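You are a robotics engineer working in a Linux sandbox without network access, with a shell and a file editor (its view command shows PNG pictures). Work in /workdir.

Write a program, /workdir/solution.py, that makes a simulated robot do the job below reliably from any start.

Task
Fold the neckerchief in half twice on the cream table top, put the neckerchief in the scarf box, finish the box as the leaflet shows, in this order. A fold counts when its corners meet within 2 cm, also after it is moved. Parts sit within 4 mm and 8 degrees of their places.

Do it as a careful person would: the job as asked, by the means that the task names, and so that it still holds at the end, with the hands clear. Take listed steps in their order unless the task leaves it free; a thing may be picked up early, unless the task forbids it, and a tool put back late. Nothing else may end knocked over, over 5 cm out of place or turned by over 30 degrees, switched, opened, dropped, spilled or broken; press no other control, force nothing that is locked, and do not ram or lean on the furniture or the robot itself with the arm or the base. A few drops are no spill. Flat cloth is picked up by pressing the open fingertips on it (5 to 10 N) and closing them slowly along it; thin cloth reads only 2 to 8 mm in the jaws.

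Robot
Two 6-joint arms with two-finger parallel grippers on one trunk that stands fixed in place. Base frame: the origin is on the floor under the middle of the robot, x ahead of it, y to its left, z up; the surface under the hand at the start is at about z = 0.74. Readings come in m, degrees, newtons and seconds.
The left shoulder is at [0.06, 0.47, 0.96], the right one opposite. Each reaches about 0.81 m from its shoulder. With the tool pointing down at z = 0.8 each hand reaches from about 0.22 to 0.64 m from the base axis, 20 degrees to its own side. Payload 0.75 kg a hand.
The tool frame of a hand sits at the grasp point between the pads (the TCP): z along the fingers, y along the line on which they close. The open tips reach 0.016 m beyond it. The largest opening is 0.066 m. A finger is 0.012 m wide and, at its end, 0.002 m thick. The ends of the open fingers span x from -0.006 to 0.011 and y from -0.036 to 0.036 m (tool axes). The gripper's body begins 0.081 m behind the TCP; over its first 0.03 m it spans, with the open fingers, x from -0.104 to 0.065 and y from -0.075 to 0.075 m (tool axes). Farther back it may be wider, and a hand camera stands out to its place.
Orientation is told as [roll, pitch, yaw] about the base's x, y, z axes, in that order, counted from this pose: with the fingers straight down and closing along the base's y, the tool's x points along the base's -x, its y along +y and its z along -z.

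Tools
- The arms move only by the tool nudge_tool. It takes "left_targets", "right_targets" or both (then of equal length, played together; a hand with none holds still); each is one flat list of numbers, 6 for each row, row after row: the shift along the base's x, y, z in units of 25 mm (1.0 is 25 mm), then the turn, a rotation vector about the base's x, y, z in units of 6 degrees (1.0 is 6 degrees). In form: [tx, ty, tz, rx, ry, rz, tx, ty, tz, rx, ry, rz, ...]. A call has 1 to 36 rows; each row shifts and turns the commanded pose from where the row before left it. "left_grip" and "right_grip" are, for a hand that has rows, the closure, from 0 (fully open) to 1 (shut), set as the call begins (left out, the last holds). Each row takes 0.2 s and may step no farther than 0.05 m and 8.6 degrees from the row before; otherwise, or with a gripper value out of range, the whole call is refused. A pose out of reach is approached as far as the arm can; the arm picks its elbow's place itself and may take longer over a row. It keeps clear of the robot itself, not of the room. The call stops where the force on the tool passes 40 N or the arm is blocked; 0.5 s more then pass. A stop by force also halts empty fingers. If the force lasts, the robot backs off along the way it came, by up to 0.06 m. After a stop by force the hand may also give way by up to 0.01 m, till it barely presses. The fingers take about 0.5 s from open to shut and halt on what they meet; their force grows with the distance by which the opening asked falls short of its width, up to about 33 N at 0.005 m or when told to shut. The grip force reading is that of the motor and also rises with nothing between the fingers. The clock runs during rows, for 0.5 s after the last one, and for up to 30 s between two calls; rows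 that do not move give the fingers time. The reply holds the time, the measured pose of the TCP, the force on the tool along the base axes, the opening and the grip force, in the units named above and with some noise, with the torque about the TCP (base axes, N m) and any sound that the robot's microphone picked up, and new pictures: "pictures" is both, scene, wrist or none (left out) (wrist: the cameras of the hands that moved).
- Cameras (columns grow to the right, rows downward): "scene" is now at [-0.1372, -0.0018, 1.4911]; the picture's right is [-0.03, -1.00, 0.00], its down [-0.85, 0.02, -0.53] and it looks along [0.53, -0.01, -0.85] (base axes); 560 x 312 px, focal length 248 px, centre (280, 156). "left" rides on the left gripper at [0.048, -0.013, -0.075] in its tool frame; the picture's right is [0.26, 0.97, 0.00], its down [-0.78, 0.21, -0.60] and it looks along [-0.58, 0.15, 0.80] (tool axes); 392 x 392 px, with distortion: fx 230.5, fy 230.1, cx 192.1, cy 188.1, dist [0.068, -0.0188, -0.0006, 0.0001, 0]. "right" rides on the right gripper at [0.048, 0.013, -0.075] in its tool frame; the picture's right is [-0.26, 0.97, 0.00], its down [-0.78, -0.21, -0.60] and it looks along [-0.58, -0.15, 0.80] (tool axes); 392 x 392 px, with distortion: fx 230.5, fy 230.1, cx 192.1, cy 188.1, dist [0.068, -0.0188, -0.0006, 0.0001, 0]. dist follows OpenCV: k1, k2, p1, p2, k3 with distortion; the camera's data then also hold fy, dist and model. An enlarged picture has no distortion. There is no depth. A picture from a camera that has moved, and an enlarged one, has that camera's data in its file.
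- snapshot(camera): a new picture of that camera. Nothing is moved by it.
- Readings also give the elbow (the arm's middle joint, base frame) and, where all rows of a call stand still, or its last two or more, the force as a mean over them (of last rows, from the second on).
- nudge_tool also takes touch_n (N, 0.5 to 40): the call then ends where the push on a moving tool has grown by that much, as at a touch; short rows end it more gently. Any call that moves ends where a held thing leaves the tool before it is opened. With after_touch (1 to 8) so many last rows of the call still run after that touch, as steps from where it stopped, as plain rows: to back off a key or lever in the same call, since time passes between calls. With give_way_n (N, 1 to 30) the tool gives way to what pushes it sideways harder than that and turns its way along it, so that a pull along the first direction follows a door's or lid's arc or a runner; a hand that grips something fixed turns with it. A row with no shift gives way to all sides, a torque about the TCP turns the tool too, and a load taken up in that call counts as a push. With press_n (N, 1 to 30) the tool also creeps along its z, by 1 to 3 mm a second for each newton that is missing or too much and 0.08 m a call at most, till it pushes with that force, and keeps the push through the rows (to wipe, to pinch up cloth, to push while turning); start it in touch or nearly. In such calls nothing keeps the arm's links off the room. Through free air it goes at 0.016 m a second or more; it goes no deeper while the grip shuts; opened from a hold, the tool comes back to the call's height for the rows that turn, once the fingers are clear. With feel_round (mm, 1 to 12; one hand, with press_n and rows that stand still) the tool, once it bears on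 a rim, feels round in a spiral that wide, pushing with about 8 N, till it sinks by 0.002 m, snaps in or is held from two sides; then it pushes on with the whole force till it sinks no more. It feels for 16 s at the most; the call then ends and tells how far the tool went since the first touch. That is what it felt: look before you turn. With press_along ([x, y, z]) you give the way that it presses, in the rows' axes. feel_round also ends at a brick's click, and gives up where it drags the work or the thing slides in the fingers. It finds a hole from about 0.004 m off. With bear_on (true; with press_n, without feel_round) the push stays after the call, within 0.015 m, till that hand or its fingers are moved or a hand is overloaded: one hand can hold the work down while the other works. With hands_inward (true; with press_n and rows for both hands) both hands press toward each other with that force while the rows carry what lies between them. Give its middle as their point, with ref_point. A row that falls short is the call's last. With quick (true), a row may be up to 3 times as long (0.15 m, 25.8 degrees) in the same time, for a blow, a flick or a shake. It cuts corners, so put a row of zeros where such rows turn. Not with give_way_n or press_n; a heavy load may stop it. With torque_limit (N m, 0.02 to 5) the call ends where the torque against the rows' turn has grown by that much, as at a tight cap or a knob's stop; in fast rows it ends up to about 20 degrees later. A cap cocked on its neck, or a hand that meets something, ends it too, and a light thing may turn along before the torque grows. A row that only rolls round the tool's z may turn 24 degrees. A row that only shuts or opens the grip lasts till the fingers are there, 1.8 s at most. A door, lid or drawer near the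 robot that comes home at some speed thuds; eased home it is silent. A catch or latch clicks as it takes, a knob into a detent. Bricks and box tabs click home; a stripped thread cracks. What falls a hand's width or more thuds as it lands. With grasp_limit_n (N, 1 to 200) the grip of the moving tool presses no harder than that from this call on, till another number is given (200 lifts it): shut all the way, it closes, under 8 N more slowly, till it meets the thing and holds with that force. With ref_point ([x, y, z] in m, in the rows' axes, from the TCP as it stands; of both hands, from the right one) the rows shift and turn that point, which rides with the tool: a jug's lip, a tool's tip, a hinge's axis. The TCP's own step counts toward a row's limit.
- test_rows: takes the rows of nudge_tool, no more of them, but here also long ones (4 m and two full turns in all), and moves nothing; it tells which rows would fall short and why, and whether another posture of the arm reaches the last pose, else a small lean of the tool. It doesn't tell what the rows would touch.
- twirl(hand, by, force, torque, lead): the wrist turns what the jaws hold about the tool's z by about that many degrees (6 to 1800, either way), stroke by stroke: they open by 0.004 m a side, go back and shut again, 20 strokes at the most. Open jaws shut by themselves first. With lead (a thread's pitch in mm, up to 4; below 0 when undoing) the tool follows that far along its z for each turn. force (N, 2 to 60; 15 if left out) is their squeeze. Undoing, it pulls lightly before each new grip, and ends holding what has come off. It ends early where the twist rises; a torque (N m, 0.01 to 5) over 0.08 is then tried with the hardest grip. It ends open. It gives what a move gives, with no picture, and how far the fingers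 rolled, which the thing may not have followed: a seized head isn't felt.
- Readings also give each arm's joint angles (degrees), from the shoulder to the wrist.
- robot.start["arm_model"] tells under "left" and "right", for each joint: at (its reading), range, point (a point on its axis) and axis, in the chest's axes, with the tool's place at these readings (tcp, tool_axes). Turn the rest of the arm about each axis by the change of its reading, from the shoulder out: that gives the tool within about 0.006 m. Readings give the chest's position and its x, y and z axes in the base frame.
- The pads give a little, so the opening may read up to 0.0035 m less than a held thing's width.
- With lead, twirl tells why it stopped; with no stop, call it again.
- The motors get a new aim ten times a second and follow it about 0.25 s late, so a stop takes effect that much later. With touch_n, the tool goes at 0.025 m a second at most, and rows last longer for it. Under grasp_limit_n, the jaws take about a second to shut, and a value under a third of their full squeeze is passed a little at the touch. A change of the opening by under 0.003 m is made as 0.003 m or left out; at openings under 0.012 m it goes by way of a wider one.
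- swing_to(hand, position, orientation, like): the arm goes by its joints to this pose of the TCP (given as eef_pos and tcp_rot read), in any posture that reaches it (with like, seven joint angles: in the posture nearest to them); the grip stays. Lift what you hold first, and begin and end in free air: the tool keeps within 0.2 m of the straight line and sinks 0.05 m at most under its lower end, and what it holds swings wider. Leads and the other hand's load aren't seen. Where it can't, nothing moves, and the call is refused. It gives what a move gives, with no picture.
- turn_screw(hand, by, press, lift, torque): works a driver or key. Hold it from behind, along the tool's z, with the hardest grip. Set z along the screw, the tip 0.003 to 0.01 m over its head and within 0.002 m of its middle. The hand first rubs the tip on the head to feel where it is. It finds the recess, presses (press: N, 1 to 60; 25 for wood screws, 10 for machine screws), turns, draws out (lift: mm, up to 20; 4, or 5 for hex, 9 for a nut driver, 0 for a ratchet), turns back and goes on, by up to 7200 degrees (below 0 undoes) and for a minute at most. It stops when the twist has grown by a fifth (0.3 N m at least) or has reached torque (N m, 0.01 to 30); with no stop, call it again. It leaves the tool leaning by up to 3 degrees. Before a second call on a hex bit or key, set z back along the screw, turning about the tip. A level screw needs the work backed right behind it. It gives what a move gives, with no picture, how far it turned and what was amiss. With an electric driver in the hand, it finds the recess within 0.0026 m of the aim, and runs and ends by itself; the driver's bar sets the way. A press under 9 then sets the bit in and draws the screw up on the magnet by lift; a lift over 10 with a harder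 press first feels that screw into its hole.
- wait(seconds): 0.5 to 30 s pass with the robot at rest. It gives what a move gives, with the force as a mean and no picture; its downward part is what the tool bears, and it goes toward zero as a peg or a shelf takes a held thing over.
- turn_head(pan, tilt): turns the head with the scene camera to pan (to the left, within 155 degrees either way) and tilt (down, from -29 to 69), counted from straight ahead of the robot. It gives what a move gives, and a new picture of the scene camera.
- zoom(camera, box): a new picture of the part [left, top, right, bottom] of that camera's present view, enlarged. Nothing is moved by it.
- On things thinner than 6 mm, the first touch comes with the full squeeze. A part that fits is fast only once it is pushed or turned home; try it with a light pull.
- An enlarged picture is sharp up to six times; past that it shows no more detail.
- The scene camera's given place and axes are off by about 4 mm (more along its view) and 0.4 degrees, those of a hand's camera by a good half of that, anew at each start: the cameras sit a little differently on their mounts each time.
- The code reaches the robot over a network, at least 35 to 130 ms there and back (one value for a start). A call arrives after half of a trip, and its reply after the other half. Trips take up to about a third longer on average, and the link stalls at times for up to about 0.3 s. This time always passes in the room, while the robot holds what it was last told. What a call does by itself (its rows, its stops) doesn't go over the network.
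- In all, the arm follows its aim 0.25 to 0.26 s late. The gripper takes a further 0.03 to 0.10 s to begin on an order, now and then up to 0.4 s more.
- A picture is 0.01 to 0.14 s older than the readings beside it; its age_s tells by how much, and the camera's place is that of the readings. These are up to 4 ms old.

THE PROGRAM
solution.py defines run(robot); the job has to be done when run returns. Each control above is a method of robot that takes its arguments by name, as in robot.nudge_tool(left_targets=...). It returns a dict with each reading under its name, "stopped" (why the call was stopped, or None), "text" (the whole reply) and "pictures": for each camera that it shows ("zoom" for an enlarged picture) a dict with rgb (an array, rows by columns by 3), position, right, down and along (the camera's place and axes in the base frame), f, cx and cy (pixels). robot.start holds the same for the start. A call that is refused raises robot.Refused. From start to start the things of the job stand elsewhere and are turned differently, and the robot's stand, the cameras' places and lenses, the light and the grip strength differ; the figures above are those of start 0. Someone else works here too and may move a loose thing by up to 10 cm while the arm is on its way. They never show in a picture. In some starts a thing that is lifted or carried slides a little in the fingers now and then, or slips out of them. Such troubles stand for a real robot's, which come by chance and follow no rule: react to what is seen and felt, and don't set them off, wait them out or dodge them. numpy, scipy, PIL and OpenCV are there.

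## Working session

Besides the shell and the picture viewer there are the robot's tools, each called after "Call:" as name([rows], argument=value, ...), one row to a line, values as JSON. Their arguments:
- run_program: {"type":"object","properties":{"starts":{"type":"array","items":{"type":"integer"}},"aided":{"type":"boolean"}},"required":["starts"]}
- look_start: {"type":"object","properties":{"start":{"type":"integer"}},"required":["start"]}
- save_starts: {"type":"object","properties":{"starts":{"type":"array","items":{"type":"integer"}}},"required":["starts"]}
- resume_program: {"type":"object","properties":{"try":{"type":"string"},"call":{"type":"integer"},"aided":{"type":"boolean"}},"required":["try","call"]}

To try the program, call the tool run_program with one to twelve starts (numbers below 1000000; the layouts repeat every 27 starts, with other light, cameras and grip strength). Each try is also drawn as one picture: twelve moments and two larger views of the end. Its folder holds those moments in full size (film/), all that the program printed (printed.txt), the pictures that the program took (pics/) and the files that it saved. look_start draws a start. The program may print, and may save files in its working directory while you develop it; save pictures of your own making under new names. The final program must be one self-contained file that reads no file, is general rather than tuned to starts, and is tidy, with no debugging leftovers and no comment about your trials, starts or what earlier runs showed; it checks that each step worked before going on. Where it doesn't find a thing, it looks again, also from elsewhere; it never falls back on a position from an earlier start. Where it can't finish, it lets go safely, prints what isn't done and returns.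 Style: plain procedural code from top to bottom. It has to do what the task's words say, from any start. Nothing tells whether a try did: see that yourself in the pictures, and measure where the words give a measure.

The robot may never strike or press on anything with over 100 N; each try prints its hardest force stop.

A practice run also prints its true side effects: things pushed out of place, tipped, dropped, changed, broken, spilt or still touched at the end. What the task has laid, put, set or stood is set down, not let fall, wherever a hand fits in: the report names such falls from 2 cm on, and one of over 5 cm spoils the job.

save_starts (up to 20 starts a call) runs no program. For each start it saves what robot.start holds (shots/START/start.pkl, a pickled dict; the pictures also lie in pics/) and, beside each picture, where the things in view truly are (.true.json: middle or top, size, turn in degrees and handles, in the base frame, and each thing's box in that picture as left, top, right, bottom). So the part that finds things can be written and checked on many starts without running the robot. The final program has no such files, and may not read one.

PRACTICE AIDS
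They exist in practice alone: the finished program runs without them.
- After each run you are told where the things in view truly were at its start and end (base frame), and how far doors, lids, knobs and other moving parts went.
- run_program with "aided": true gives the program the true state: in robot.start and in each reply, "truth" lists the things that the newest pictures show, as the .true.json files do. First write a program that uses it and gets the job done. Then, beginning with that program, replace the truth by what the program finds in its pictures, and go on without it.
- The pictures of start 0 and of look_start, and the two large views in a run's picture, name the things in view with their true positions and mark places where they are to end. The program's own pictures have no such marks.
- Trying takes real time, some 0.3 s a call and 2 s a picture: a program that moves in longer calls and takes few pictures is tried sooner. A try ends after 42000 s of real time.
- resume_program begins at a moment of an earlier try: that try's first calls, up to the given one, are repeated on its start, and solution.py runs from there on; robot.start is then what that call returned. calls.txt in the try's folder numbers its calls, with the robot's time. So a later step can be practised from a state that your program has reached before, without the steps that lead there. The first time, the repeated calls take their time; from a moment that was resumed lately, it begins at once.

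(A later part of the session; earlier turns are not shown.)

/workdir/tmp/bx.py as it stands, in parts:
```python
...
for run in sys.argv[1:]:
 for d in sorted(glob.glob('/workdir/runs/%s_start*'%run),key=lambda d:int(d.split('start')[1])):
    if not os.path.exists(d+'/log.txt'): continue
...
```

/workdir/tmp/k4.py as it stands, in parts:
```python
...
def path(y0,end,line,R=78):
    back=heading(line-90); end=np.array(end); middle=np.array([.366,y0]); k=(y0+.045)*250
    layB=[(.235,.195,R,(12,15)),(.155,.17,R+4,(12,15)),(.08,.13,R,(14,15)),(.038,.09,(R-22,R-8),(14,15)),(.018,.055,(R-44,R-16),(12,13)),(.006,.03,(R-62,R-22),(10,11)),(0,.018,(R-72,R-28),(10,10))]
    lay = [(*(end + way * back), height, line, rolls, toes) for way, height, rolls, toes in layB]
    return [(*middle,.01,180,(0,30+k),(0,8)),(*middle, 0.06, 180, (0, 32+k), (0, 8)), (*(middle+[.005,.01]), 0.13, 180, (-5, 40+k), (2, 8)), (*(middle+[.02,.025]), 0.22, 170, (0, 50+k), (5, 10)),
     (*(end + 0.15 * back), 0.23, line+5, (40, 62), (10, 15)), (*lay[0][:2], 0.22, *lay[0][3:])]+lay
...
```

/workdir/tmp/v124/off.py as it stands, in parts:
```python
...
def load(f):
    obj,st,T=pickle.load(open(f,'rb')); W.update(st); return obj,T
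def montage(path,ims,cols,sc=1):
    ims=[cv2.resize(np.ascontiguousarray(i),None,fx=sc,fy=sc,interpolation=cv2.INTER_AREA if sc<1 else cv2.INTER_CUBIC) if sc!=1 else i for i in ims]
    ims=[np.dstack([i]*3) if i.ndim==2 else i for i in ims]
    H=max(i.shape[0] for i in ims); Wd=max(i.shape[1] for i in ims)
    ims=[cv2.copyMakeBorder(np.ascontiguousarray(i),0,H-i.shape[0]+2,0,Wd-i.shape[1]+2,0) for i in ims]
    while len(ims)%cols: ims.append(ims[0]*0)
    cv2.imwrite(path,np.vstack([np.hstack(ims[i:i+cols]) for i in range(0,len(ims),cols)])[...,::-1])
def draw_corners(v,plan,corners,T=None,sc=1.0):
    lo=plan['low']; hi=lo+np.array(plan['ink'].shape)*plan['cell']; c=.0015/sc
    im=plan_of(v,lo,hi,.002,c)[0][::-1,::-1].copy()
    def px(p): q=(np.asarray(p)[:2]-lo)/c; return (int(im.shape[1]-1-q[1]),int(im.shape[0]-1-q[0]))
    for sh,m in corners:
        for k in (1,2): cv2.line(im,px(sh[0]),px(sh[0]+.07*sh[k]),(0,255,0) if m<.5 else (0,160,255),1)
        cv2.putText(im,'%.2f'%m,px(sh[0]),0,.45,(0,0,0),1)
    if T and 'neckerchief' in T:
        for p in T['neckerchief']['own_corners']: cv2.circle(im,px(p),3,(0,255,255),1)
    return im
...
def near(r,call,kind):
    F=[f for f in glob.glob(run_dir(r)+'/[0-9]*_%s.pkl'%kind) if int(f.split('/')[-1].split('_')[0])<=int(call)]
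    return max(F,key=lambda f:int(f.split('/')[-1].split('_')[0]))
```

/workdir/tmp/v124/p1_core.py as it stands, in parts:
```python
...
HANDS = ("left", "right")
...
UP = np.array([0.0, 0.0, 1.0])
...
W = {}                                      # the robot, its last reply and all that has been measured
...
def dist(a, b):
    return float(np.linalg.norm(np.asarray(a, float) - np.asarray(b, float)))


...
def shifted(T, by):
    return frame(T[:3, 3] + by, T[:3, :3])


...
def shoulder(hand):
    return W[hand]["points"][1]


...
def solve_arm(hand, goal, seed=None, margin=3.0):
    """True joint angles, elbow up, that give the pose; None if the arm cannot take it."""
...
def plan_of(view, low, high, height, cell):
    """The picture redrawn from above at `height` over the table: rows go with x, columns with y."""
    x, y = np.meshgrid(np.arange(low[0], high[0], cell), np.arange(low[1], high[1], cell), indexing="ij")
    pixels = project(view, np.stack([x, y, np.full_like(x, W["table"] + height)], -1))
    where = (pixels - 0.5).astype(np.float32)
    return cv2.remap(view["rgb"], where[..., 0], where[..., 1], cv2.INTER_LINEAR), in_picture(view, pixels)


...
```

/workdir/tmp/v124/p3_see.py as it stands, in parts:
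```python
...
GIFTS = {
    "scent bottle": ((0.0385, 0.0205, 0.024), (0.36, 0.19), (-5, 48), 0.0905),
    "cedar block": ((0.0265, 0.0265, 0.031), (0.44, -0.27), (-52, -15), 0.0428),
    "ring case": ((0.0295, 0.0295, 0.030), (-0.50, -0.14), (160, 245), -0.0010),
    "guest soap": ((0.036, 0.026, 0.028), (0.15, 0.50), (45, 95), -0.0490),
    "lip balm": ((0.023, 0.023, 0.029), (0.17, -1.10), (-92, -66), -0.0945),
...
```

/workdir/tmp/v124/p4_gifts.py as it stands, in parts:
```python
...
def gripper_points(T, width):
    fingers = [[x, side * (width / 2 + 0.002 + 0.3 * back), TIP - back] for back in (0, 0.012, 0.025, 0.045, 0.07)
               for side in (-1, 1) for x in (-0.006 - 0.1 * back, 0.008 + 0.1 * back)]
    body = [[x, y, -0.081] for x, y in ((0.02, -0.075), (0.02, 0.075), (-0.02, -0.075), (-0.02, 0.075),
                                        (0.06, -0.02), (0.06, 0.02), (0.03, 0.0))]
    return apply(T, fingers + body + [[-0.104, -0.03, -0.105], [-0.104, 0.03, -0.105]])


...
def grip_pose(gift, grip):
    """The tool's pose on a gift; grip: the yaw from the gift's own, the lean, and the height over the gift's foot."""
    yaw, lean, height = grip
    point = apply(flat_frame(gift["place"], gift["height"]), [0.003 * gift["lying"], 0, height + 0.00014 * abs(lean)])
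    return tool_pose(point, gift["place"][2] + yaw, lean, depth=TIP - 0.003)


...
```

View /workdir/tmp/a.png

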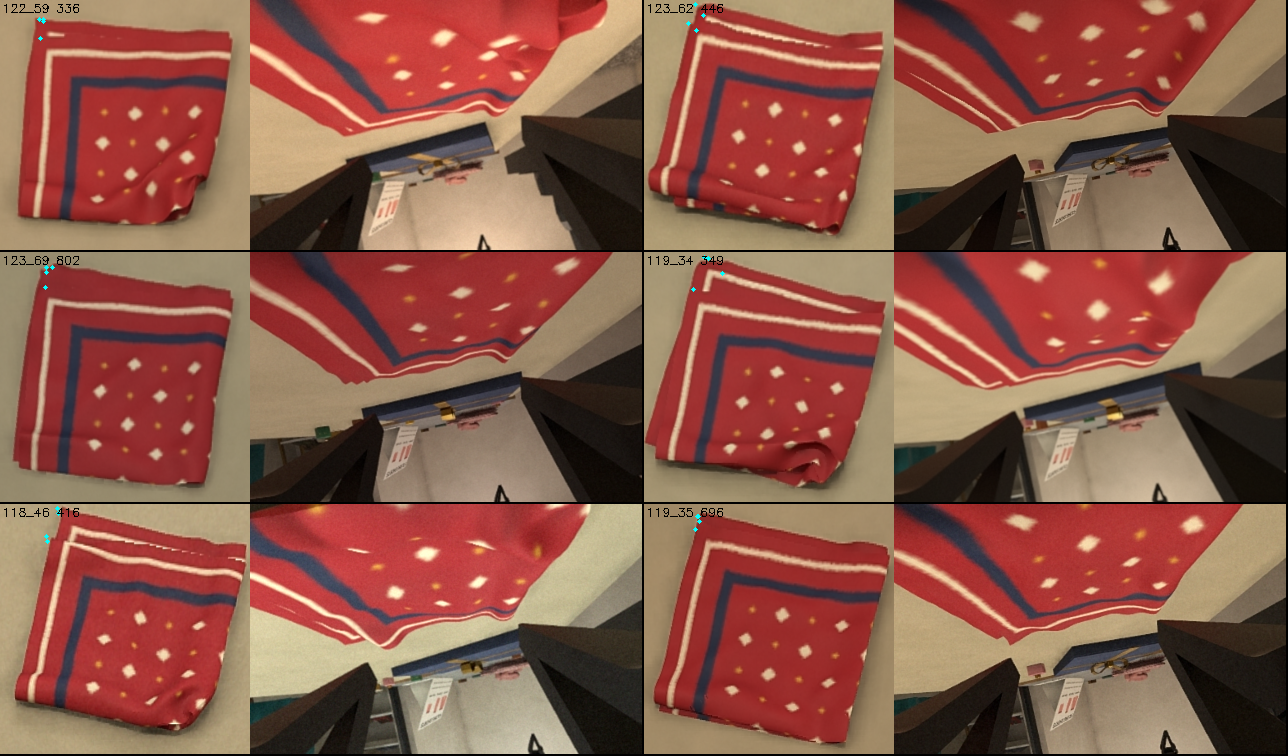

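```bash
cd /workdir; sed -n 117,335p dev/p4_gifts.py; ls shots | tr '\n' ' '
```

```text
def grip_pose(gift, grip):
    """The tool's pose on a gift; grip: the yaw from the gift's own, the lean, and the height over the gift's foot."""
    yaw, lean, height = grip
    point = apply(flat_frame(gift["place"], gift["height"]), [0.003 * gift["lying"], 0, height + 0.00014 * abs(lean)])
    return tool_pose(point, gift["place"][2] + yaw, lean, depth=TIP - 0.003)


def grip_width(gift, grip):
    return gift["size"][0 if round(grip[0] / 90) % 2 else 1]


def pose_cost(hand, T, width, blocks, room):
    """How awkward a pose over the table is; None if the hand cannot take it and come to it along its fingers."""
    q, points = solve_arm(hand, T), gripper_points(T, width)
    if q is None or points[:, 2].min() < W["table"] or not reaches(hand, shifted(T, -0.06 * T[:3, 2])) or not reaches(hand, shifted(T, UP * 0.04)):
        return None
    return 0.4 * abs(q[5]) + 300 * max(room - clearance(points, blocks), 0)


def plan_grip(hand, gift, turns, leans, heights):
    """The best grip among these turns, leans and heights, with its cost; the grip is None if there is none."""
    place, best = gift["place"], (None, np.inf)
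    blocks = np.vstack([blocks_but(gift["name"], "box", *["cloth"] * (gift["height"] > 0)), box_parts()])
    for yaw in turns:
        for height in heights:
            for lean in leans:
                grip = yaw, lean if abs(wrap(place[2] + yaw - outward(hand, place))) < 90 else -lean, height
                cost = pose_cost(hand, grip_pose(gift, grip), grip_width(gift, grip) + 0.02, blocks, 0.006)
                if cost is not None:
                    best = min(best, (grip, cost + lean / 20 + abs(wrap(yaw, 90)) / 10 + 20 * (height - heights[0])), key=lambda choice: choice[1])
                    break
    return best


def pocket_turns(name):
    """The yaws, from a gift's own, of the grips with which the fingers have room at its pocket."""
    length, width, _ = GIFTS[name][0]
    return (0, 90, 180, 270) if length == width else (0, 180) if name == "scent bottle" else (90, 270)


def any_grip(hand, gift):
    if gift.get("wedged"):
        return plan_grip(hand, gift, (0, 180) if gift["name"] == "scent bottle" else (90, 270), [0], [0.017])
    return plan_grip(hand, gift, range(0, 360, 15), range(0, 61, 6), (0.01, 0.017) if gift["height"] else (0.01,))


def holds(hand, width):
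    return width - 0.005 < opening(hand) < width + 0.003


def place_from_close(hand, gift):
    """A gift's place in the picture of the hand that is over it; None if it is not where it was."""
    size, place, view = gift["size"], gift["place"], hand_view(hand)
    fits = [fit_gift(view, size, place[:2], pixels, gift["height"]) for _, xy, pixels in gift_patches(view, gift["name"])[:3]
            if dist(xy, place[:2]) < 0.02 + 2 * gift["height"]]
    seen, miss = min(fits, key=lambda fit: fit[1], default=(place, np.inf))
    turned = wrap(seen[2] - place[2], 90 if abs(size[0] - size[1]) < 0.002 else 180)
    note("close", gift["name"], (seen - place) * [1000, 1000, 0], turned, miss)
    if miss > (2.5 if gift["height"] else 1.4):
        return None
    place = np.r_[seen[:2], place[2] + turned]
    if abs(turned) > 20 or dist(place[:2], gift["place"][:2]) > 0.015:
        W["seen close"] = {**gift, "place": place}
        return None
    return place


def take_gift(hand, gift, grip):
    """Looks at the gift from close by and grips it. Gives the gift's frame in the tool's, or None."""
    size, width, T = gift["size"], grip_width(gift, grip), grip_pose(gift, grip)
    over_all(hand, shifted(T, -0.06 * T[:3, 2]), grips={hand: JAWS}, rest=2, pictures="wrist")
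    place = gift["place"].copy() if gift.get("wedged") else place_from_close(hand, gift)
    if place is None:
        return None
    T = grip_pose({**gift, "place": place}, grip)
    near = shifted(T, -0.03 * T[:3, 2])
    glide({hand: [near]}, step=0.015, rest=1, grips={hand: width + 0.02 + 0.0004 * abs(wrap(grip[0], 90))})
    settle({hand: near})
    glide({hand: [T]}, step=0.01, rest=1)
    if gap(pose(hand), T)[0] < 0.009:
        settle({hand: T}, 0.0015)
    note("at grip", (pose(hand) - T)[:3, 3] * 1000)
    still([hand], 5, {hand: 0}, grasp_limit_n=GIFT_SQUEEZE)
    note("gripped", opening(hand), W["reply"][hand + "_gripper_force"], (pose(hand) - T)[:3, 3] * 1000)
    if opening(hand) < min(size) - 0.006:
        release(hand, width + 0.02)
        return None
    if holds(hand, width):                  # the jaws have turned it square to themselves, and centred it
        place[2] += wrap(grip[0], 90)
    held = np.linalg.inv(pose(hand)) @ flat_frame(place, gift["height"])
    held[1, 3] = 0.0
    return held


def low_path(hand, gift, held, now, goal):
    """Poses that carry a gift level from the frame `now` to just over its goal (x, y, yaw), no higher than need be."""
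    size, blocks = gift["size"], blocks_but(gift["name"])
    start = np.r_[now[:2, 3], bearing(now[:, 0])]
    roll = [wrap(bearing(np.cross((flat_frame(place) @ np.linalg.inv(held))[:3, 1], UP)) - outward(hand, place))
            for place in (start, goal)]
    spin = roll[1] - roll[0] + outward(hand, goal) - outward(hand, start)
    count = int(max(dist(start[:2], goal[:2]) / 0.02, abs(spin) / 7)) + 2
    places = np.linspace(start, [goal[0], goal[1], start[2] + spin], count)
    heights = []
    for place in places:
        points = np.vstack([apply(flat_frame(place), block(*size[:2], 0, 0.01)),
                            gripper_points(flat_frame(place) @ np.linalg.inv(held), size[0])])
        height = 0.014
        while height < 0.12 and clearance(points + UP * height, blocks) < 0.014:
            height += 0.005
        heights.append(height)
    heights = [max(height - 0.012 * max(abs(i - k) - 1, 0) for k, height in enumerate(heights)) for i in range(count)]
    return [flat_frame(place, height) @ np.linalg.inv(held) for place, height in zip(places, heights)]


def carry_gift(hand, gift, held, goal):
    """Carries the gift to just over its goal; False if it has left the fingers."""
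    path = low_path(hand, gift, held, pose(hand) @ held, goal)
    for poses in (path[:1], path[1:]):
        glide({hand: poses}, step=0.021, rest=1)
        if opening(hand) < min(gift["size"]) - 0.006:
            return False
        settle({hand: poses[-1]}, 0.005, 1)
    if gap(pose(hand), path[-1])[0] > 0.02:
        raise Trouble(f"the way of the {gift['name']} is blocked")
    return True


def righting(T, gift, spin):
    """Poses from the grip T on that lift a lying gift, turn its top up and hold it where it then stands."""
    middle, across = above(gift["place"], gift["size"][2] / 2), np.append(heading(gift["place"][2] + 90), 0)
    steps = [(0, 0.034), *((t, 0.034) for t in np.linspace(0.2, 1, 5)), (1, gift["size"][0] / 2)]
    return [frame(above(middle, height), turn(UP * np.radians(spin * t)) @ turn(-across * np.pi / 2 * t)) @ shifted(T, -middle)
            for t, height in steps]


def plan_righting(gift):
    """(hand, grip, spin) by which a lying gift can be stood on its foot where it is; None if there is none."""
    blocks = blocks_but(gift["name"])
    for spin in (0, 35, -35, 70, -70):
        for hand in HANDS[::-1]:
            for grip in ((0, -39, 0.009), (180, 51, 0.009), (0, -33, 0.009), (180, 57, 0.009)):
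                T = grip_pose(gift, grip)
                path = [shifted(T, -0.06 * T[:3, 2]), T, *righting(T, gift, spin)]
                path.append(shifted(path[-1], -0.06 * path[-1][:3, 2]))
                if reaches(hand, *path) and min(clearance(gripper_points(T, gift["size"][1] + 0.02), blocks) for T in path) > 0.015:
                    return hand, grip, spin
    return None


def stand_up(gift, hand, grip, spin):
    held = take_gift(hand, gift, grip)
    if held is not None:
        T = pose(hand) @ held
        *path, goal = righting(pose(hand), {**gift, "place": np.r_[T[:2, 3], bearing(T[:, 0])]}, spin)
        glide({hand: path}, step=0.012, rest=1)
        if opening(hand) > min(gift["size"]) - 0.006:
            set_down(hand, goal)


def free_spot(hand, gift, grip, price, suits):
    """The place on bare table, clear of all else, to which the hand can carry the gift at the lowest price(xy)."""
    blocks, y = blocks_but(gift["name"]), table_middle()
    spots = [(price(xy), xy) for xy in np.mgrid[0.26 + ahead():0.63:0.02, y - 0.6:y + 0.61:0.02].reshape(2, -1).T
             if 0.24 < dist(xy, shoulder(hand)[:2]) < 0.68]
    spots = [(cost + 60 * max(0.06 - room, 0), xy) for cost, xy in spots if cost < np.inf
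             for room in [clearance([above(xy, 0.0)], blocks)] if room > 0.035]
    now = flat_frame(gift["place"] + [0, 0, wrap(grip[0], 90)], gift["height"])
    held = np.linalg.inv(grip_pose(gift, grip)) @ now
    choices = []
    for cost, xy in sorted(spots, key=lambda spot: spot[0])[:40]:
        for yaw in range(0, 360, 45):
            awkward = pose_cost(hand, flat_frame([*xy, yaw]) @ np.linalg.inv(held), max(gift["size"]) + 0.016, blocks, 0.015)
            if awkward is not None:
                choices.append((cost + awkward, (*xy, yaw)))
    for _, goal in sorted(choices)[:120]:
        if suits({**gift, "place": np.array(goal), "height": 0.0}) and reaches(hand, *low_path(hand, gift, held, now, goal), margin=1.0):
            return np.array(goal)
    return None


def move_gift(hand, gift, price, suits=bool):
    """Moves a gift to a free spot of the table; False if there is no way to."""
    grip = any_grip(hand, gift)[0]
    goal = None if grip is None else free_spot(hand, gift, grip, price, suits)
    note("move", hand, gift["name"], gift["place"], grip, goal)
    if goal is None:
        return False
    held = take_gift(hand, gift, grip)
    if held is not None and carry_gift(hand, gift, held, goal):
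        set_down(hand, flat_frame(goal) @ np.linalg.inv(held))
    return True


def locate_gift(name):
    """A gift that the last survey has found, from closer by; None if it is not there."""
    xy, close = W["gifts"].get(name), W.pop("seen close", None)
    if xy is not None and close is not None and close["name"] == name and dist(close["place"][:2], xy) < 0.025:
        return close
    return None if xy is None else gift_in(look_at([above(xy, 0.015)], 0.04), name, xy, 0.035)


def search_gift(name):
    """Looks with the hands' cameras for a gift that the head camera does not show."""
    for hand, xy in (("right", W["box"][:2] + [0.12, 0.0]), ("right", W["box"][:2] + [-0.05, 0.1]), ("left", W["lid"][:2] + [0.1, 0.0]),
                     ("left", (0.45, cloth_middle()))):
        poses = (aimed_pose(hand, above(xy, 0.0), outward(hand, xy), lean, 0.34) for lean in (15, 30, 0, 45))
        T = next((T for T in poses if reaches(hand, T)), None)
        if T is not None:
            swing({hand: T}, rest=2, pictures="wrist", grips={hand: JAWS})
            gift = gift_in(hand_view(hand), name, xy, 0.3)
            park(hand)
            if gift is not None:
                return gift
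    return None


0 1 10 11 12 13 14 15 16 17 18 19 2 20 21 22 23 24 25 26 27 28 29 3 30 31 32 33 34 35 36 37 38 39 4 5 6 7 8 9 
```

```bash
cd /workdir; grep -E " move .*ring case|GIFT ring" runs/124_start79/log.txt | head -4 | cut -c1-140; grep -h " move .*ring case" runs/*_start{25,52}/log.txt | head -4 | cut -c1-160; cat > tmp/gr.py <<'E'
import sys; sys.path.insert(0,'/workdir/dev')
from off import *
import off
st,n=pickle.load(open(glob.glob('/workdir/runs/124_start79/mark_*_gifts.pkl')[0],'rb')); W.update(st)
g=dict(name='ring case',size=GIFTS['ring case'][0],place=np.array([.647,-.034,52.]),height=0,lying=False)
print(W['gifts'],GIFTS)
for yaw in (-30,-15,0):
  print(yaw,end=' ')
  for lean in range(30,75,6):
    T=grip_pose(g,(yaw,lean,.01)); q=solve_arm('right',T,None,-20); q2=solve_arm('right',shifted(T,UP*.04),None,-20)
    print(lean,None if q is None else np.degrees(q[[1,2,3,4]]).round().astype(int),'%.0f'%((gripper_points(T,.05)[:,2].min()-W['table'])*1000),end=' | ')
  print()
print(np.degrees(W['right']['range']).round())
import json
for s in range(27):
    T={t['name']:t for t in json.load(open(f'/workdir/shots/{s}/pics/000_scene.true.json'))['things'] if 'centre' in t}
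    for k in GIFTS:
        if k in T:
            c=T[k]['centre']; r=min(dist(c[:2],shoulder(h)[:2]) for h in HANDS)
            if r>.68: print(s,k,np.round(c[:2],2),'%.3f'%r,end='; ')
        else: print(s,k,'unseen',end='; ')
E
python3 tmp/gr.py
```

```text
122 #82 move left ring case [ 0.647 -0.034 51.552] None None
122 #82 move right ring case [ 0.647 -0.034 51.552] None None
178 #116 move left ring case [ 0.647 -0.034 52.103] None None
178 #116 move right ring case [ 0.647 -0.034 52.103] None None
138 #82 move right ring case [ 0.644 -0.032 53.007] (330, 54, 0.01) [  0.4    -0.582 180.   ]
{'scent bottle': array([0.757, 0.431]), 'cedar block': array([0.262, 0.314]), 'ring case': array([ 0.647, -0.034]), 'guest soap': array([ 0.581, -0.564]), 'lip balm': array([ 0.602, -0.485])} {'scent bottle': ((0.0385, 0.0205, 0.024), (0.36, 0.19), (-5, 48), 0.0905), 'cedar block': ((0.0265, 0.0265, 0.031), (0.44, -0.27), (-52, -15), 0.0428), 'ring case': ((0.0295, 0.0295, 0.03), (-0.5, -0.14), (160, 245), -0.001), 'guest soap': ((0.036, 0.026, 0.028), (0.15, 0.5), (45, 95), -0.049), 'lip balm': ((0.023, 0.023, 0.029), (0.17, -1.1), (-92, -66), -0.0945)}
-30 30 None 8 | 36 None 8 | 42 [ 74  30 -21  37] 8 | 48 [ 69  42 -34  26] 9 | 54 [ 67  49 -56  19] 9 | 60 [ 67  54 -89  17] 10 | 66 [  68   57 -116   21] 3 | 72 [  69   58 -132   27] -8 | 
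-15 30 None 8 | 36 None 8 | 42 [71 36  0 31] 8 | 48 [67 46  0 18] 9 | 54 [65 53  0  7] 9 | 60 [65 58 -1 -3] 10 | 66 [ 66  61   0 -13] 3 | 72 [ 67  62   0 -22] -8 | 
0 30 None 8 | 36 None 8 | 42 [74 30 20 38] 8 | 48 [69 42 33 26] 9 | 54 [67 49 56 19] 9 | 60 [67 54 89 17] 10 | 66 [ 68  57 116  21] 3 | 72 [ 69  58 132  27] -8 | 
[[-175.  175.]
 [-104.   70.]
 [   2.  178.]
 [-175.  175.]
 [-105.  126.]
 [-175.  175.]]
0 scent bottle [0.72 0.15] 0.727; 2 lip balm [0.63 0.02] 0.724; 4 cedar block [0.74 0.29] 0.705; 7 scent bottle [0.64 0.1 ] 0.685; 7 cedar block [0.72 0.22] 0.704; 9 lip balm [ 0.66 -0.08] 0.721; 12 guest soap [ 0.68 -0.18] 0.684; 15 ring case [0.77 0.46] 0.706; 15 lip balm [0.64 0.06] 0.711; 17 scent bottle [0.72 0.21] 0.706; 18 guest soap [ 0.64 -0.11] 0.682; 22 lip balm [ 0.63 -0.02] 0.727; 24 scent bottle [0.6  0.05] 0.690; 25 scent bottle [0.76 0.44] 0.705; 25 ring case [ 0.65 -0.03] 0.735; 
```

```bash
cd /workdir; cat dev/m_g.py; sed -n '/^def survey/,/^def [a-rt-z]/p' dev/p3_see.py | head -40; cat > tmp/rl.py <<'E'
import sys,glob,re,numpy as np
def cs(l): return np.array([float(x) for x in l.split('[')[1].split(']')[0].split()])
R={'b':[],'c':[]}
for run in sys.argv[1:]:
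 for d in sorted(glob.glob('/workdir/runs/%s_start*'%run)):
    w=None
    for l in open(d+'/log.txt'):
        p=l.split()
        if len(p)<4: continue
        if p[2]=='RELEASE': w=p[3]
        if p[2]=='NODES': n=int(p[4])
        if p[2]=='STATE' and p[3]!='MEET':
            if w and n>=38: R[w].append((d[14:].replace('start',''),p[1][1:],n))
            w=None
sys.path.insert(0,'/workdir/dev')
from off import *
ims=[]
for w in R:
    for r,c,n in R[w]:
        v,T=load(near(r,int(c)+1,'state')); C=np.array(T['neckerchief']['own_corners']); K=sorted(np.argsort(C[:,0])[:2],key=lambda k:-C[k,1]); two=[]
        for k,s in zip(K,(1,-1)):
            m=C[k,:2]+[.025,-.02*s]; h=np.array([.045,.045]); im=plan_of(v,m-h,m+h,.002,.001)[0][::-1,::-1][:90,:90].copy()
            q=(C[k,:2]-m+h)/.001; cv2.circle(im,(int(89-q[1]),int(89-q[0])),2,(0,255,255),-1); cv2.putText(im,'%s%d z%d'%(w,k,C[k,2]*1000-740),(2,86),0,.38,(0,0,0),1); two.append(im)
        ims.append(np.hstack(two))
montage('tmp/a.png',ims,7)
E
python3 tmp/rl.py 124
```

```text
def run(robot):
    V=[]
    try:
        if begin(robot): calibrate(); mark('cal')
        W['middle']=W['box'][1]+.385; W['cloth high']=.05
        clear_the_table(); mark('clear'); note(W['gifts'])
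        for name in GIFTS:
            pack_gift(name)
        park(*HANDS); V.append(look_at([above(W['box'][:2]+[.12,.12],.03),above(W['box'][:2]+[.12,-.12],.03)],.02))
    except Exception as e:
        import traceback; note('EXC',traceback.format_exc()[-600:])
    dump('x',V)
def survey():
    """With the hands out of the way: notes where the box, the lid, the cloth and the gifts are."""
    park(*HANDS)
    look()
    for name in ("lid", "box"):
        place = find_carton(name, W["overview"])
        if place is not None and dist(place[:2], W[name][:2]) > 0.012 and (name == "lid" or dist(W["lid"][:2], W["box"][:2]) > 0.25):
            place = locate_carton(name)[0]
            W[name] = W[name] if place is None else place
    y = table_middle()
    found, cloth = {}, []
    for side in (1, -1):
        view = look_at([above((x, y + side * across), 0.0) for x in (0.22, 0.8) for across in (-0.03, 0.68)])
        for name in GIFTS:
            for score, xy, _ in gift_patches(view, name):
                if 0.17 < xy[0] < 0.85 and abs(xy[1] - y) < 0.72:
                    on_lid = dist(xy, W["lid"][:2]) < 0.2 and clearance([above(xy, 0.0)], carton_blocks("lid")) < 0.01
                    found.setdefault(name, []).append((score + 2 * on_lid + 8 * max(xy[0] - 0.78, 0), tuple(xy)))
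        rgb, seen = plan_of(view, (0.2, y - 0.7), (0.8, y + 0.7), 0.01, 0.005)
        cloth.append(seen & cloth_red(view, rgb))
    W["gifts"] = {name: np.array(min(places)[1]) for name, places in found.items() if min(places)[0] < 2.9}
    cover = cv2.resize((cloth[0] | cloth[1]).astype(np.float32), None, fx=0.25, fy=0.25, interpolation=cv2.INTER_AREA)
    W["cloth"] = np.argwhere(cover > 0.2) * 0.02 + [0.208, y - 0.692]


def cloth_red(view, rgb=None):
```

View /workdir/tmp/a.png

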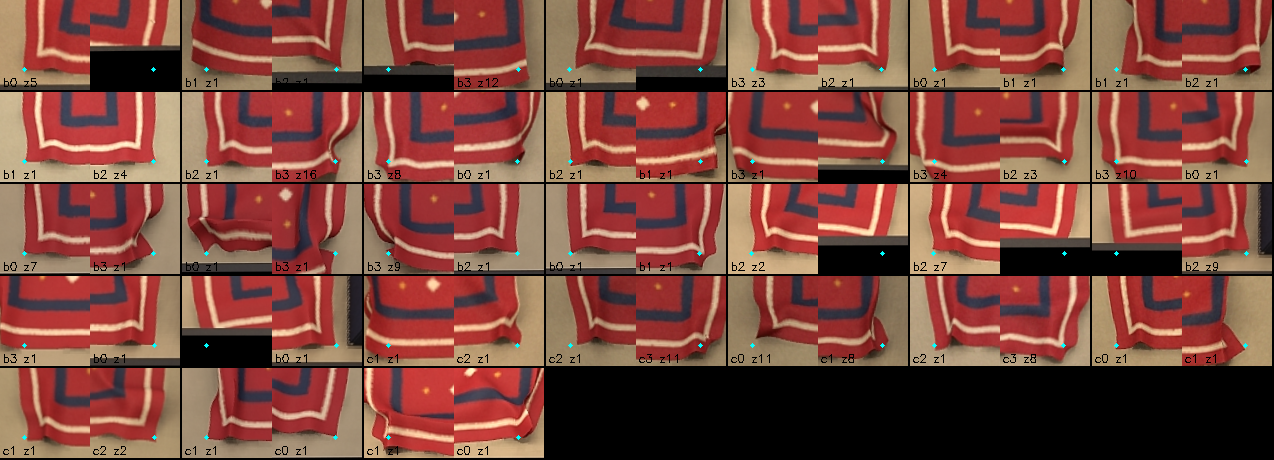

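```bash
cd /workdir && ls dev && wc -l dev/p*.py && cat dev/p7c_job.py
```

```text
arm.py
base0.py
build.py
ed.py
m_all.py
m_cal.py
m_g.py
m_look.py
m_t.py
m_t_once.py.txt
m_u.py
m_x.py
m_y.py
mock.py
off.py
p1_core.py
p2_calib.py
p3_see.py
p4_gifts.py
p5_lid.py
p6_print.py
p7_cloth.py
p7b_fold.py
p7c_job.py
p8_dev.py
vis.py
x_util.py
   468 dev/p1_core.py
   219 dev/p2_calib.py
   175 dev/p3_see.py
   488 dev/p4_gifts.py
   171 dev/p5_lid.py
   201 dev/p6_print.py
   413 dev/p7_cloth.py
   365 dev/p7b_fold.py
   213 dev/p7c_job.py
    91 dev/p8_dev.py
  2804 total


# ---------------------------------------------------------------- the neckerchief, from the heap into the box

def edge_pair(corners):
    """Pinches (xy, yaw, lean) for both hands at the two ends of one edge, and the way in which the cloth lies from it;
    None if there are none."""
    ways, best = [way for sheet in corners for way in (sheet, flipped(sheet))], (20.0, None)
    for left, right in ((left, right) for left in ways for right in ways if left[0, 1] > right[0, 1]):
        way = unit(right[0] - left[0])
        if 0.3 < dist(left[0], right[0]) < 0.41 and left[2] @ right[2] > 0.5 and min(left[1] @ way, -right[1] @ way) > 0.8:
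            spots, total = {}, 4 * (1 + way[1]) + 6 * (left[2, 0] < 0)
            for hand, sheet in zip(HANDS, (left, right)):
                xy = on_sheet(sheet, CORNER_HOLD)
                cost, yaw, lean = pinch_choice(hand, xy, sheet[1], wrap(bearing(sheet[1]) - 90, 180))
                spots[hand], total = (xy, yaw, lean), total + cost
            best = min(best, (total, (spots, left[2])), key=lambda choice: choice[0])
    return best[1]


def spread_by_edge(plan, spots, inward, turn_round):
    """Lifts the cloth by two neighbouring corners and lays it out anew."""
    if not pinch_pair(plan, spots, False):
        return False
    line = bearing(spots["left"][0] - spots["right"][0])
    yaws = {hand: 180 * round((yaw + 90 - line) / 180) for hand, (_, yaw, _) in spots.items()}
    half = hang_taut(yaws, 0.338)
    return half is not None and lay_flat(half, yaws, 0 if turn_round or inward @ heading(line - 90) < 0 else 3)


def spread_from_heap(plan, failures):
    """Each hand turns so that the edge between them runs straight. Which edge that is at the older hold shows in the length:
    a pinch gathers up some of the edge along which it closes."""
    holds = hang_by_two_corners(plan, failures)
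    if holds is None:
        return False
    kept, last = holds

    def yaws(sense):
        return {hold["hand"]: hold["twist"] - SIDE[hold["hand"]] * 90 + 45 * way for hold, way in ((kept, sense), (last, last["sense"]))}
    sense, longer = SIDE[kept["hand"]], 0.035 * last["across"]
    half = hang_taut(yaws(sense), 0.35 + longer)
    if half is not None and kept["sense"] * np.sign(0.324 + longer - 2 * half) != sense:
        sense = -sense
        half = hang_taut(yaws(sense), 0.35 + longer)
    note("SENSE", kept["hand"], sense * SIDE[kept["hand"]], last["sense"] * SIDE[last["hand"]], last["across"], yaws(sense))
    return half is not None and lay_flat(half, yaws(sense))


def cloth_astray():
    """Whether much of the cloth lies on the box or the lid, or away from the middle of the table."""
    cartons = np.vstack([carton_blocks(name) for name in SHAPES])
    return len(W["cloth"]) > 0 and np.mean([abs(xy[1] - cloth_middle()) > 0.3 or xy[0] > 0.7 or clearance([above(xy, 0.0)], cartons) < 0
                                            for xy in W["cloth"]]) > 0.3


def fetch_cloth(attempt):
    """Pinches the cloth where it lies, clear of the box's walls, and lifts it to the middle of the table."""
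    middle, box = np.median(W["cloth"], axis=0), flat_frame(W["box"])
    hand = "right" if middle[1] < cloth_middle() else "left"
    in_box = np.abs(apply(np.linalg.inv(box), np.c_[W["cloth"], np.zeros(len(W["cloth"]))])[:, :2] - [-0.029, 0]).max(1) < 0.085
    for k in np.argsort(np.linalg.norm(W["cloth"] - middle, axis=1))[attempt % 3:]:
        xy, way = W["cloth"][k], W["box"][2] + 45 * (attempt % 4 // 2) + 90 * (attempt % 2)
        cost, yaw, lean = (0, wrap(way, 180), 0) if in_box[k] and hand == "right" else pinch_choice(hand, xy, heading(way))
        if cost < 3:
            hover({hand: (xy, yaw, lean)})
            way = [(*xy, 0.25, yaw), (*(xy + unit(shoulder(hand)[:2] - xy) * 0.05), 0.42, yaw),
                   (0.36, cloth_middle() + SIDE[hand] * 0.1, 0.4, outward(hand, (0.36, 0)))]
            return pinch({hand: (xy, yaw, lean)}, 0.005, False) and haul({hand: way})
    return False


def fold_point(plan, sheets, i):
    """Where the i-th line of nodes goes round the fold, and how much longer the print makes the half under it."""
    j = max(j for k, j in sheets if k == i and j < 3)
    inner = on_sheet(sheets[i, j], NODES[[i, j]])
    rest = cloth_ends(plan, inner, sheets[i, j][2])
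    point = inner + unit(sheets[i, j][2]) * rest
    return point, CLOTH - NODES[j] - rest - dist(point, on_sheet(sheets[i, 0], (NODES[i], 0)))


def lower_stripe_shows(plan, corner, u, v):
    """Whether white shows outside the upper layer's stripe at a corner, which is then short or tucked in."""
    uv, inner = patch((-0.015, 0.024), (-0.015, 0.024)), cv2.erode(cloth_outline(plan)[1], np.ones((5, 5)))
    return plan_sample(plan, plan["ink"] * inner, corner + uv[uv.min(1) < 0.008] @ [u, v]).max() > 0.55


def read_fold(plan, edges):
    """Of a cloth that is well folded once: the middles of its open edge and of its fold, and the way from the fold to
    that edge. Otherwise None."""
    needed = (0, 0), (3, 0), (6, 0), (3, 1)
    edge = next((edge for edge in edges if all(node in edge for node in needed) and edge[3, 0][2][0] < -0.9), None)
    if edge is None or not 0.45 < share_covered(plan) < 0.58:
        return None
    ends = [(i, on_sheet(edge[i, 0], (u, 0)), way * edge[i, 0][1], edge[i, 0][2]) for i, u, way in ((0, 0, 1), (6, CLOTH, -1))]
    aside = 0                               # toward the middle of the lower layer
    for i, corner, u, v in ends:
        step, shear, longer = overhang(plan, corner, -v, u), overhang(plan, corner, -u, v), fold_point(plan, edge, i)[1]
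        note("ONCE", np.array([step, shear, longer, lower_stripe_shows(plan, corner, u, v) / 1000]) * 1000)
        if lower_stripe_shows(plan, corner, u, v) or not (-0.008 < step < 0.013 and shear < 0.01 and -0.005 < longer < 0.026):
            return None
        aside -= 0.4 * shear * u
    for hand, (_, corner, u, v), most in zip(HANDS, sorted(ends, key=lambda end: end[1][1]), (0.0095, 0.012)):
        if edge_heights(hand, corner, v, u)[0] > most:      # a corner that curls up would tuck in, or stand off
            return None
    sheet = edge_middle(plan, edge)
    middle = on_sheet(sheet, (CLOTH / 2 + aside @ sheet[1], 0))
    return middle, fold_point(plan, edge, 3)[0], heading(bearing(sheet[1] * np.sign(sheet[1][1])) - 90)


def read_square(plan, sheets):
    """Of a cloth that is well folded twice: its sheets, told so that v runs toward the last fold. Otherwise None.

    The lowest corner is hidden. It is short of the others if the first fold stands up as a loop, which narrows the square.
    """
    if not all(node in sheets for node in ((0, 0), (0, 1), (1, 0), (1, 1))) or not 0.21 < share_covered(plan) < 0.31:
        return None
    turned = {(j, i): flipped(sheet) for (i, j), sheet in sheets.items()}
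    sheets, turned = sorted((sheets, turned), key=lambda told: -np.linalg.det(told[1, 1][1:]))
    corner, u, v = sheets[0, 0]
    juts = overhang(plan, corner, -u, v), overhang(plan, corner, -v, u)
    longer = fold_point(plan, sheets, 1)[1], fold_point(plan, turned, 1)[1]
    note("TWICE", np.array([*juts, *longer]) * 1000, share_covered(plan))
    if not (corners_meet(juts) and juts[1] < 0.007 and -0.015 < longer[0] < 0.022 and -0.014 < longer[1] < 0.02):
        if abs(wrap(bearing(-v) - 85)) < 15: edge_heights("right", corner, u, v)  # DEV
        return None
    curl, loop = edge_heights("right", corner, u, v)
    return sheets if corners_meet(juts, curl) and loop < 0.022 else None


def box_square(plan, sheets, attempt):
    """Takes the square next to its closed corner, which stands a little off the table, and draws it into the box."""
    sheet = sheets.get((2, 2), sheets[1, 1])
    inner = on_sheet(sheet, (CLOTH / 2 - (0.031, 0.019, 0.049)[attempt % 3], 0.15))
    target = inner + unit(sheet[2]) * (cloth_ends(plan, inner, sheet[2]) - 0.014)
    box = locate_carton("box")[0]
    W["box"] = W["box"] if box is None else box
    return scoop(target, bearing(-sheet[2]) - 15) and draw_into_box(bearing(on_sheet(sheet, (CLOTH / 4, CLOTH / 4)) - target))


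def cloth_boxed():
    """Whether the cloth lies folded in its compartment."""
    inside = [clearance([above(xy, 0.0)], carton_blocks("box")) < 0 for xy in W["cloth"]]
    square = square_in_box() if np.sum(inside) > 0.6 * len(inside) else None
    if square is None:
        return False
    meet("BOXED")
    shift, turned = square
    return CLOTH / 4 * abs(heading(turned)).sum() + abs(shift @ flat_frame(W["box"])[:2, :2]).max() < COMPARTMENT_HALF + 0.035


def far_corners_flat(plan, edges):
    """Whether neither of the open cloth's far corners is tucked under or curls up."""
    corners = far_corners(edges)
    if any(tucked_under(plan, sheet) for sheet in corners.values()):
        note("TUCKED")
        return False
    return all([edge_heights(hand, *corners[hand])[0] < most for hand, most in (("right", 0.0075), ("left", 0.01))])


def next_step(done, failures):
    """Looks at the cloth and gives what comes next for it: a function and its arguments.

    `done` lists the earlier steps, of which the last so many were failures.
    """
    def fresh(step, times=2):
        return done[-times:] != [step] * times
    if cloth_astray():
        return fetch_cloth, done.count(fetch_cloth)
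    plan = see_cloth()
    corners = [sheet for sheet, _ in find_corners(plan, 0.4)]
    edges = by_edges(flat_part(plan, corners))
    note("NODES", len(corners), len(edges[0]))
    true_state(plan)  # DEV
    square = read_square(plan, edges[0]) if fresh(box_square, 4) else None
    if square is not None:
        return box_square, plan, square, done.count(box_square)
    fold = read_fold(plan, edges) if fresh(second_fold) else None
    if fold is not None:
        return second_fold, plan, *fold
    spots = middle_spots(plan, edges) if len(edges[0]) >= 35 and fresh(first_fold) and not W.get("laid away") else None
    if spots is not None and far_corners_flat(plan, edges):
        return first_fold, plan, spots
    pair = edge_pair(corners) if fresh(spread_by_edge, 6) and share_covered(plan) > 0.62 else None
    if pair is not None:
        return spread_by_edge, plan, *pair, spots is not None
    return spread_from_heap, plan, failures


PATIENCE = 6500                             # seconds after which no more folding is begun


def fold_into_box():
    """Spreads and folds the cloth, anew whenever a fold is not good enough, till it lies folded in the box."""
    done, failures = [], 0
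    while W["reply"]["time_s"] < PATIENCE and failures < 16:
        try:
            clear_the_table()
            mark("look")
            if cloth_boxed():
                return
            step, *arguments = next_step(done, failures)
            if W["reply"]["time_s"] > OPT["until"]: break  # DEV
            if step is box_square and W["reply"]["time_s"] < OPT["box"]: note("STEP", "GOOD"); step, arguments = spread_from_heap, [arguments[0], 0]  # DEV
            done.append(step)
            note("STEP", step.__name__)
            failures = 0 if step(*arguments) else failures + 1
            put_down()
        except (Trouble, W["robot"].Refused) as trouble:
            note("TROUBLE", trouble, where())
            failures += 1
            free_the_hands()
    raise Trouble("the neckerchief is not folded and in the box")
```

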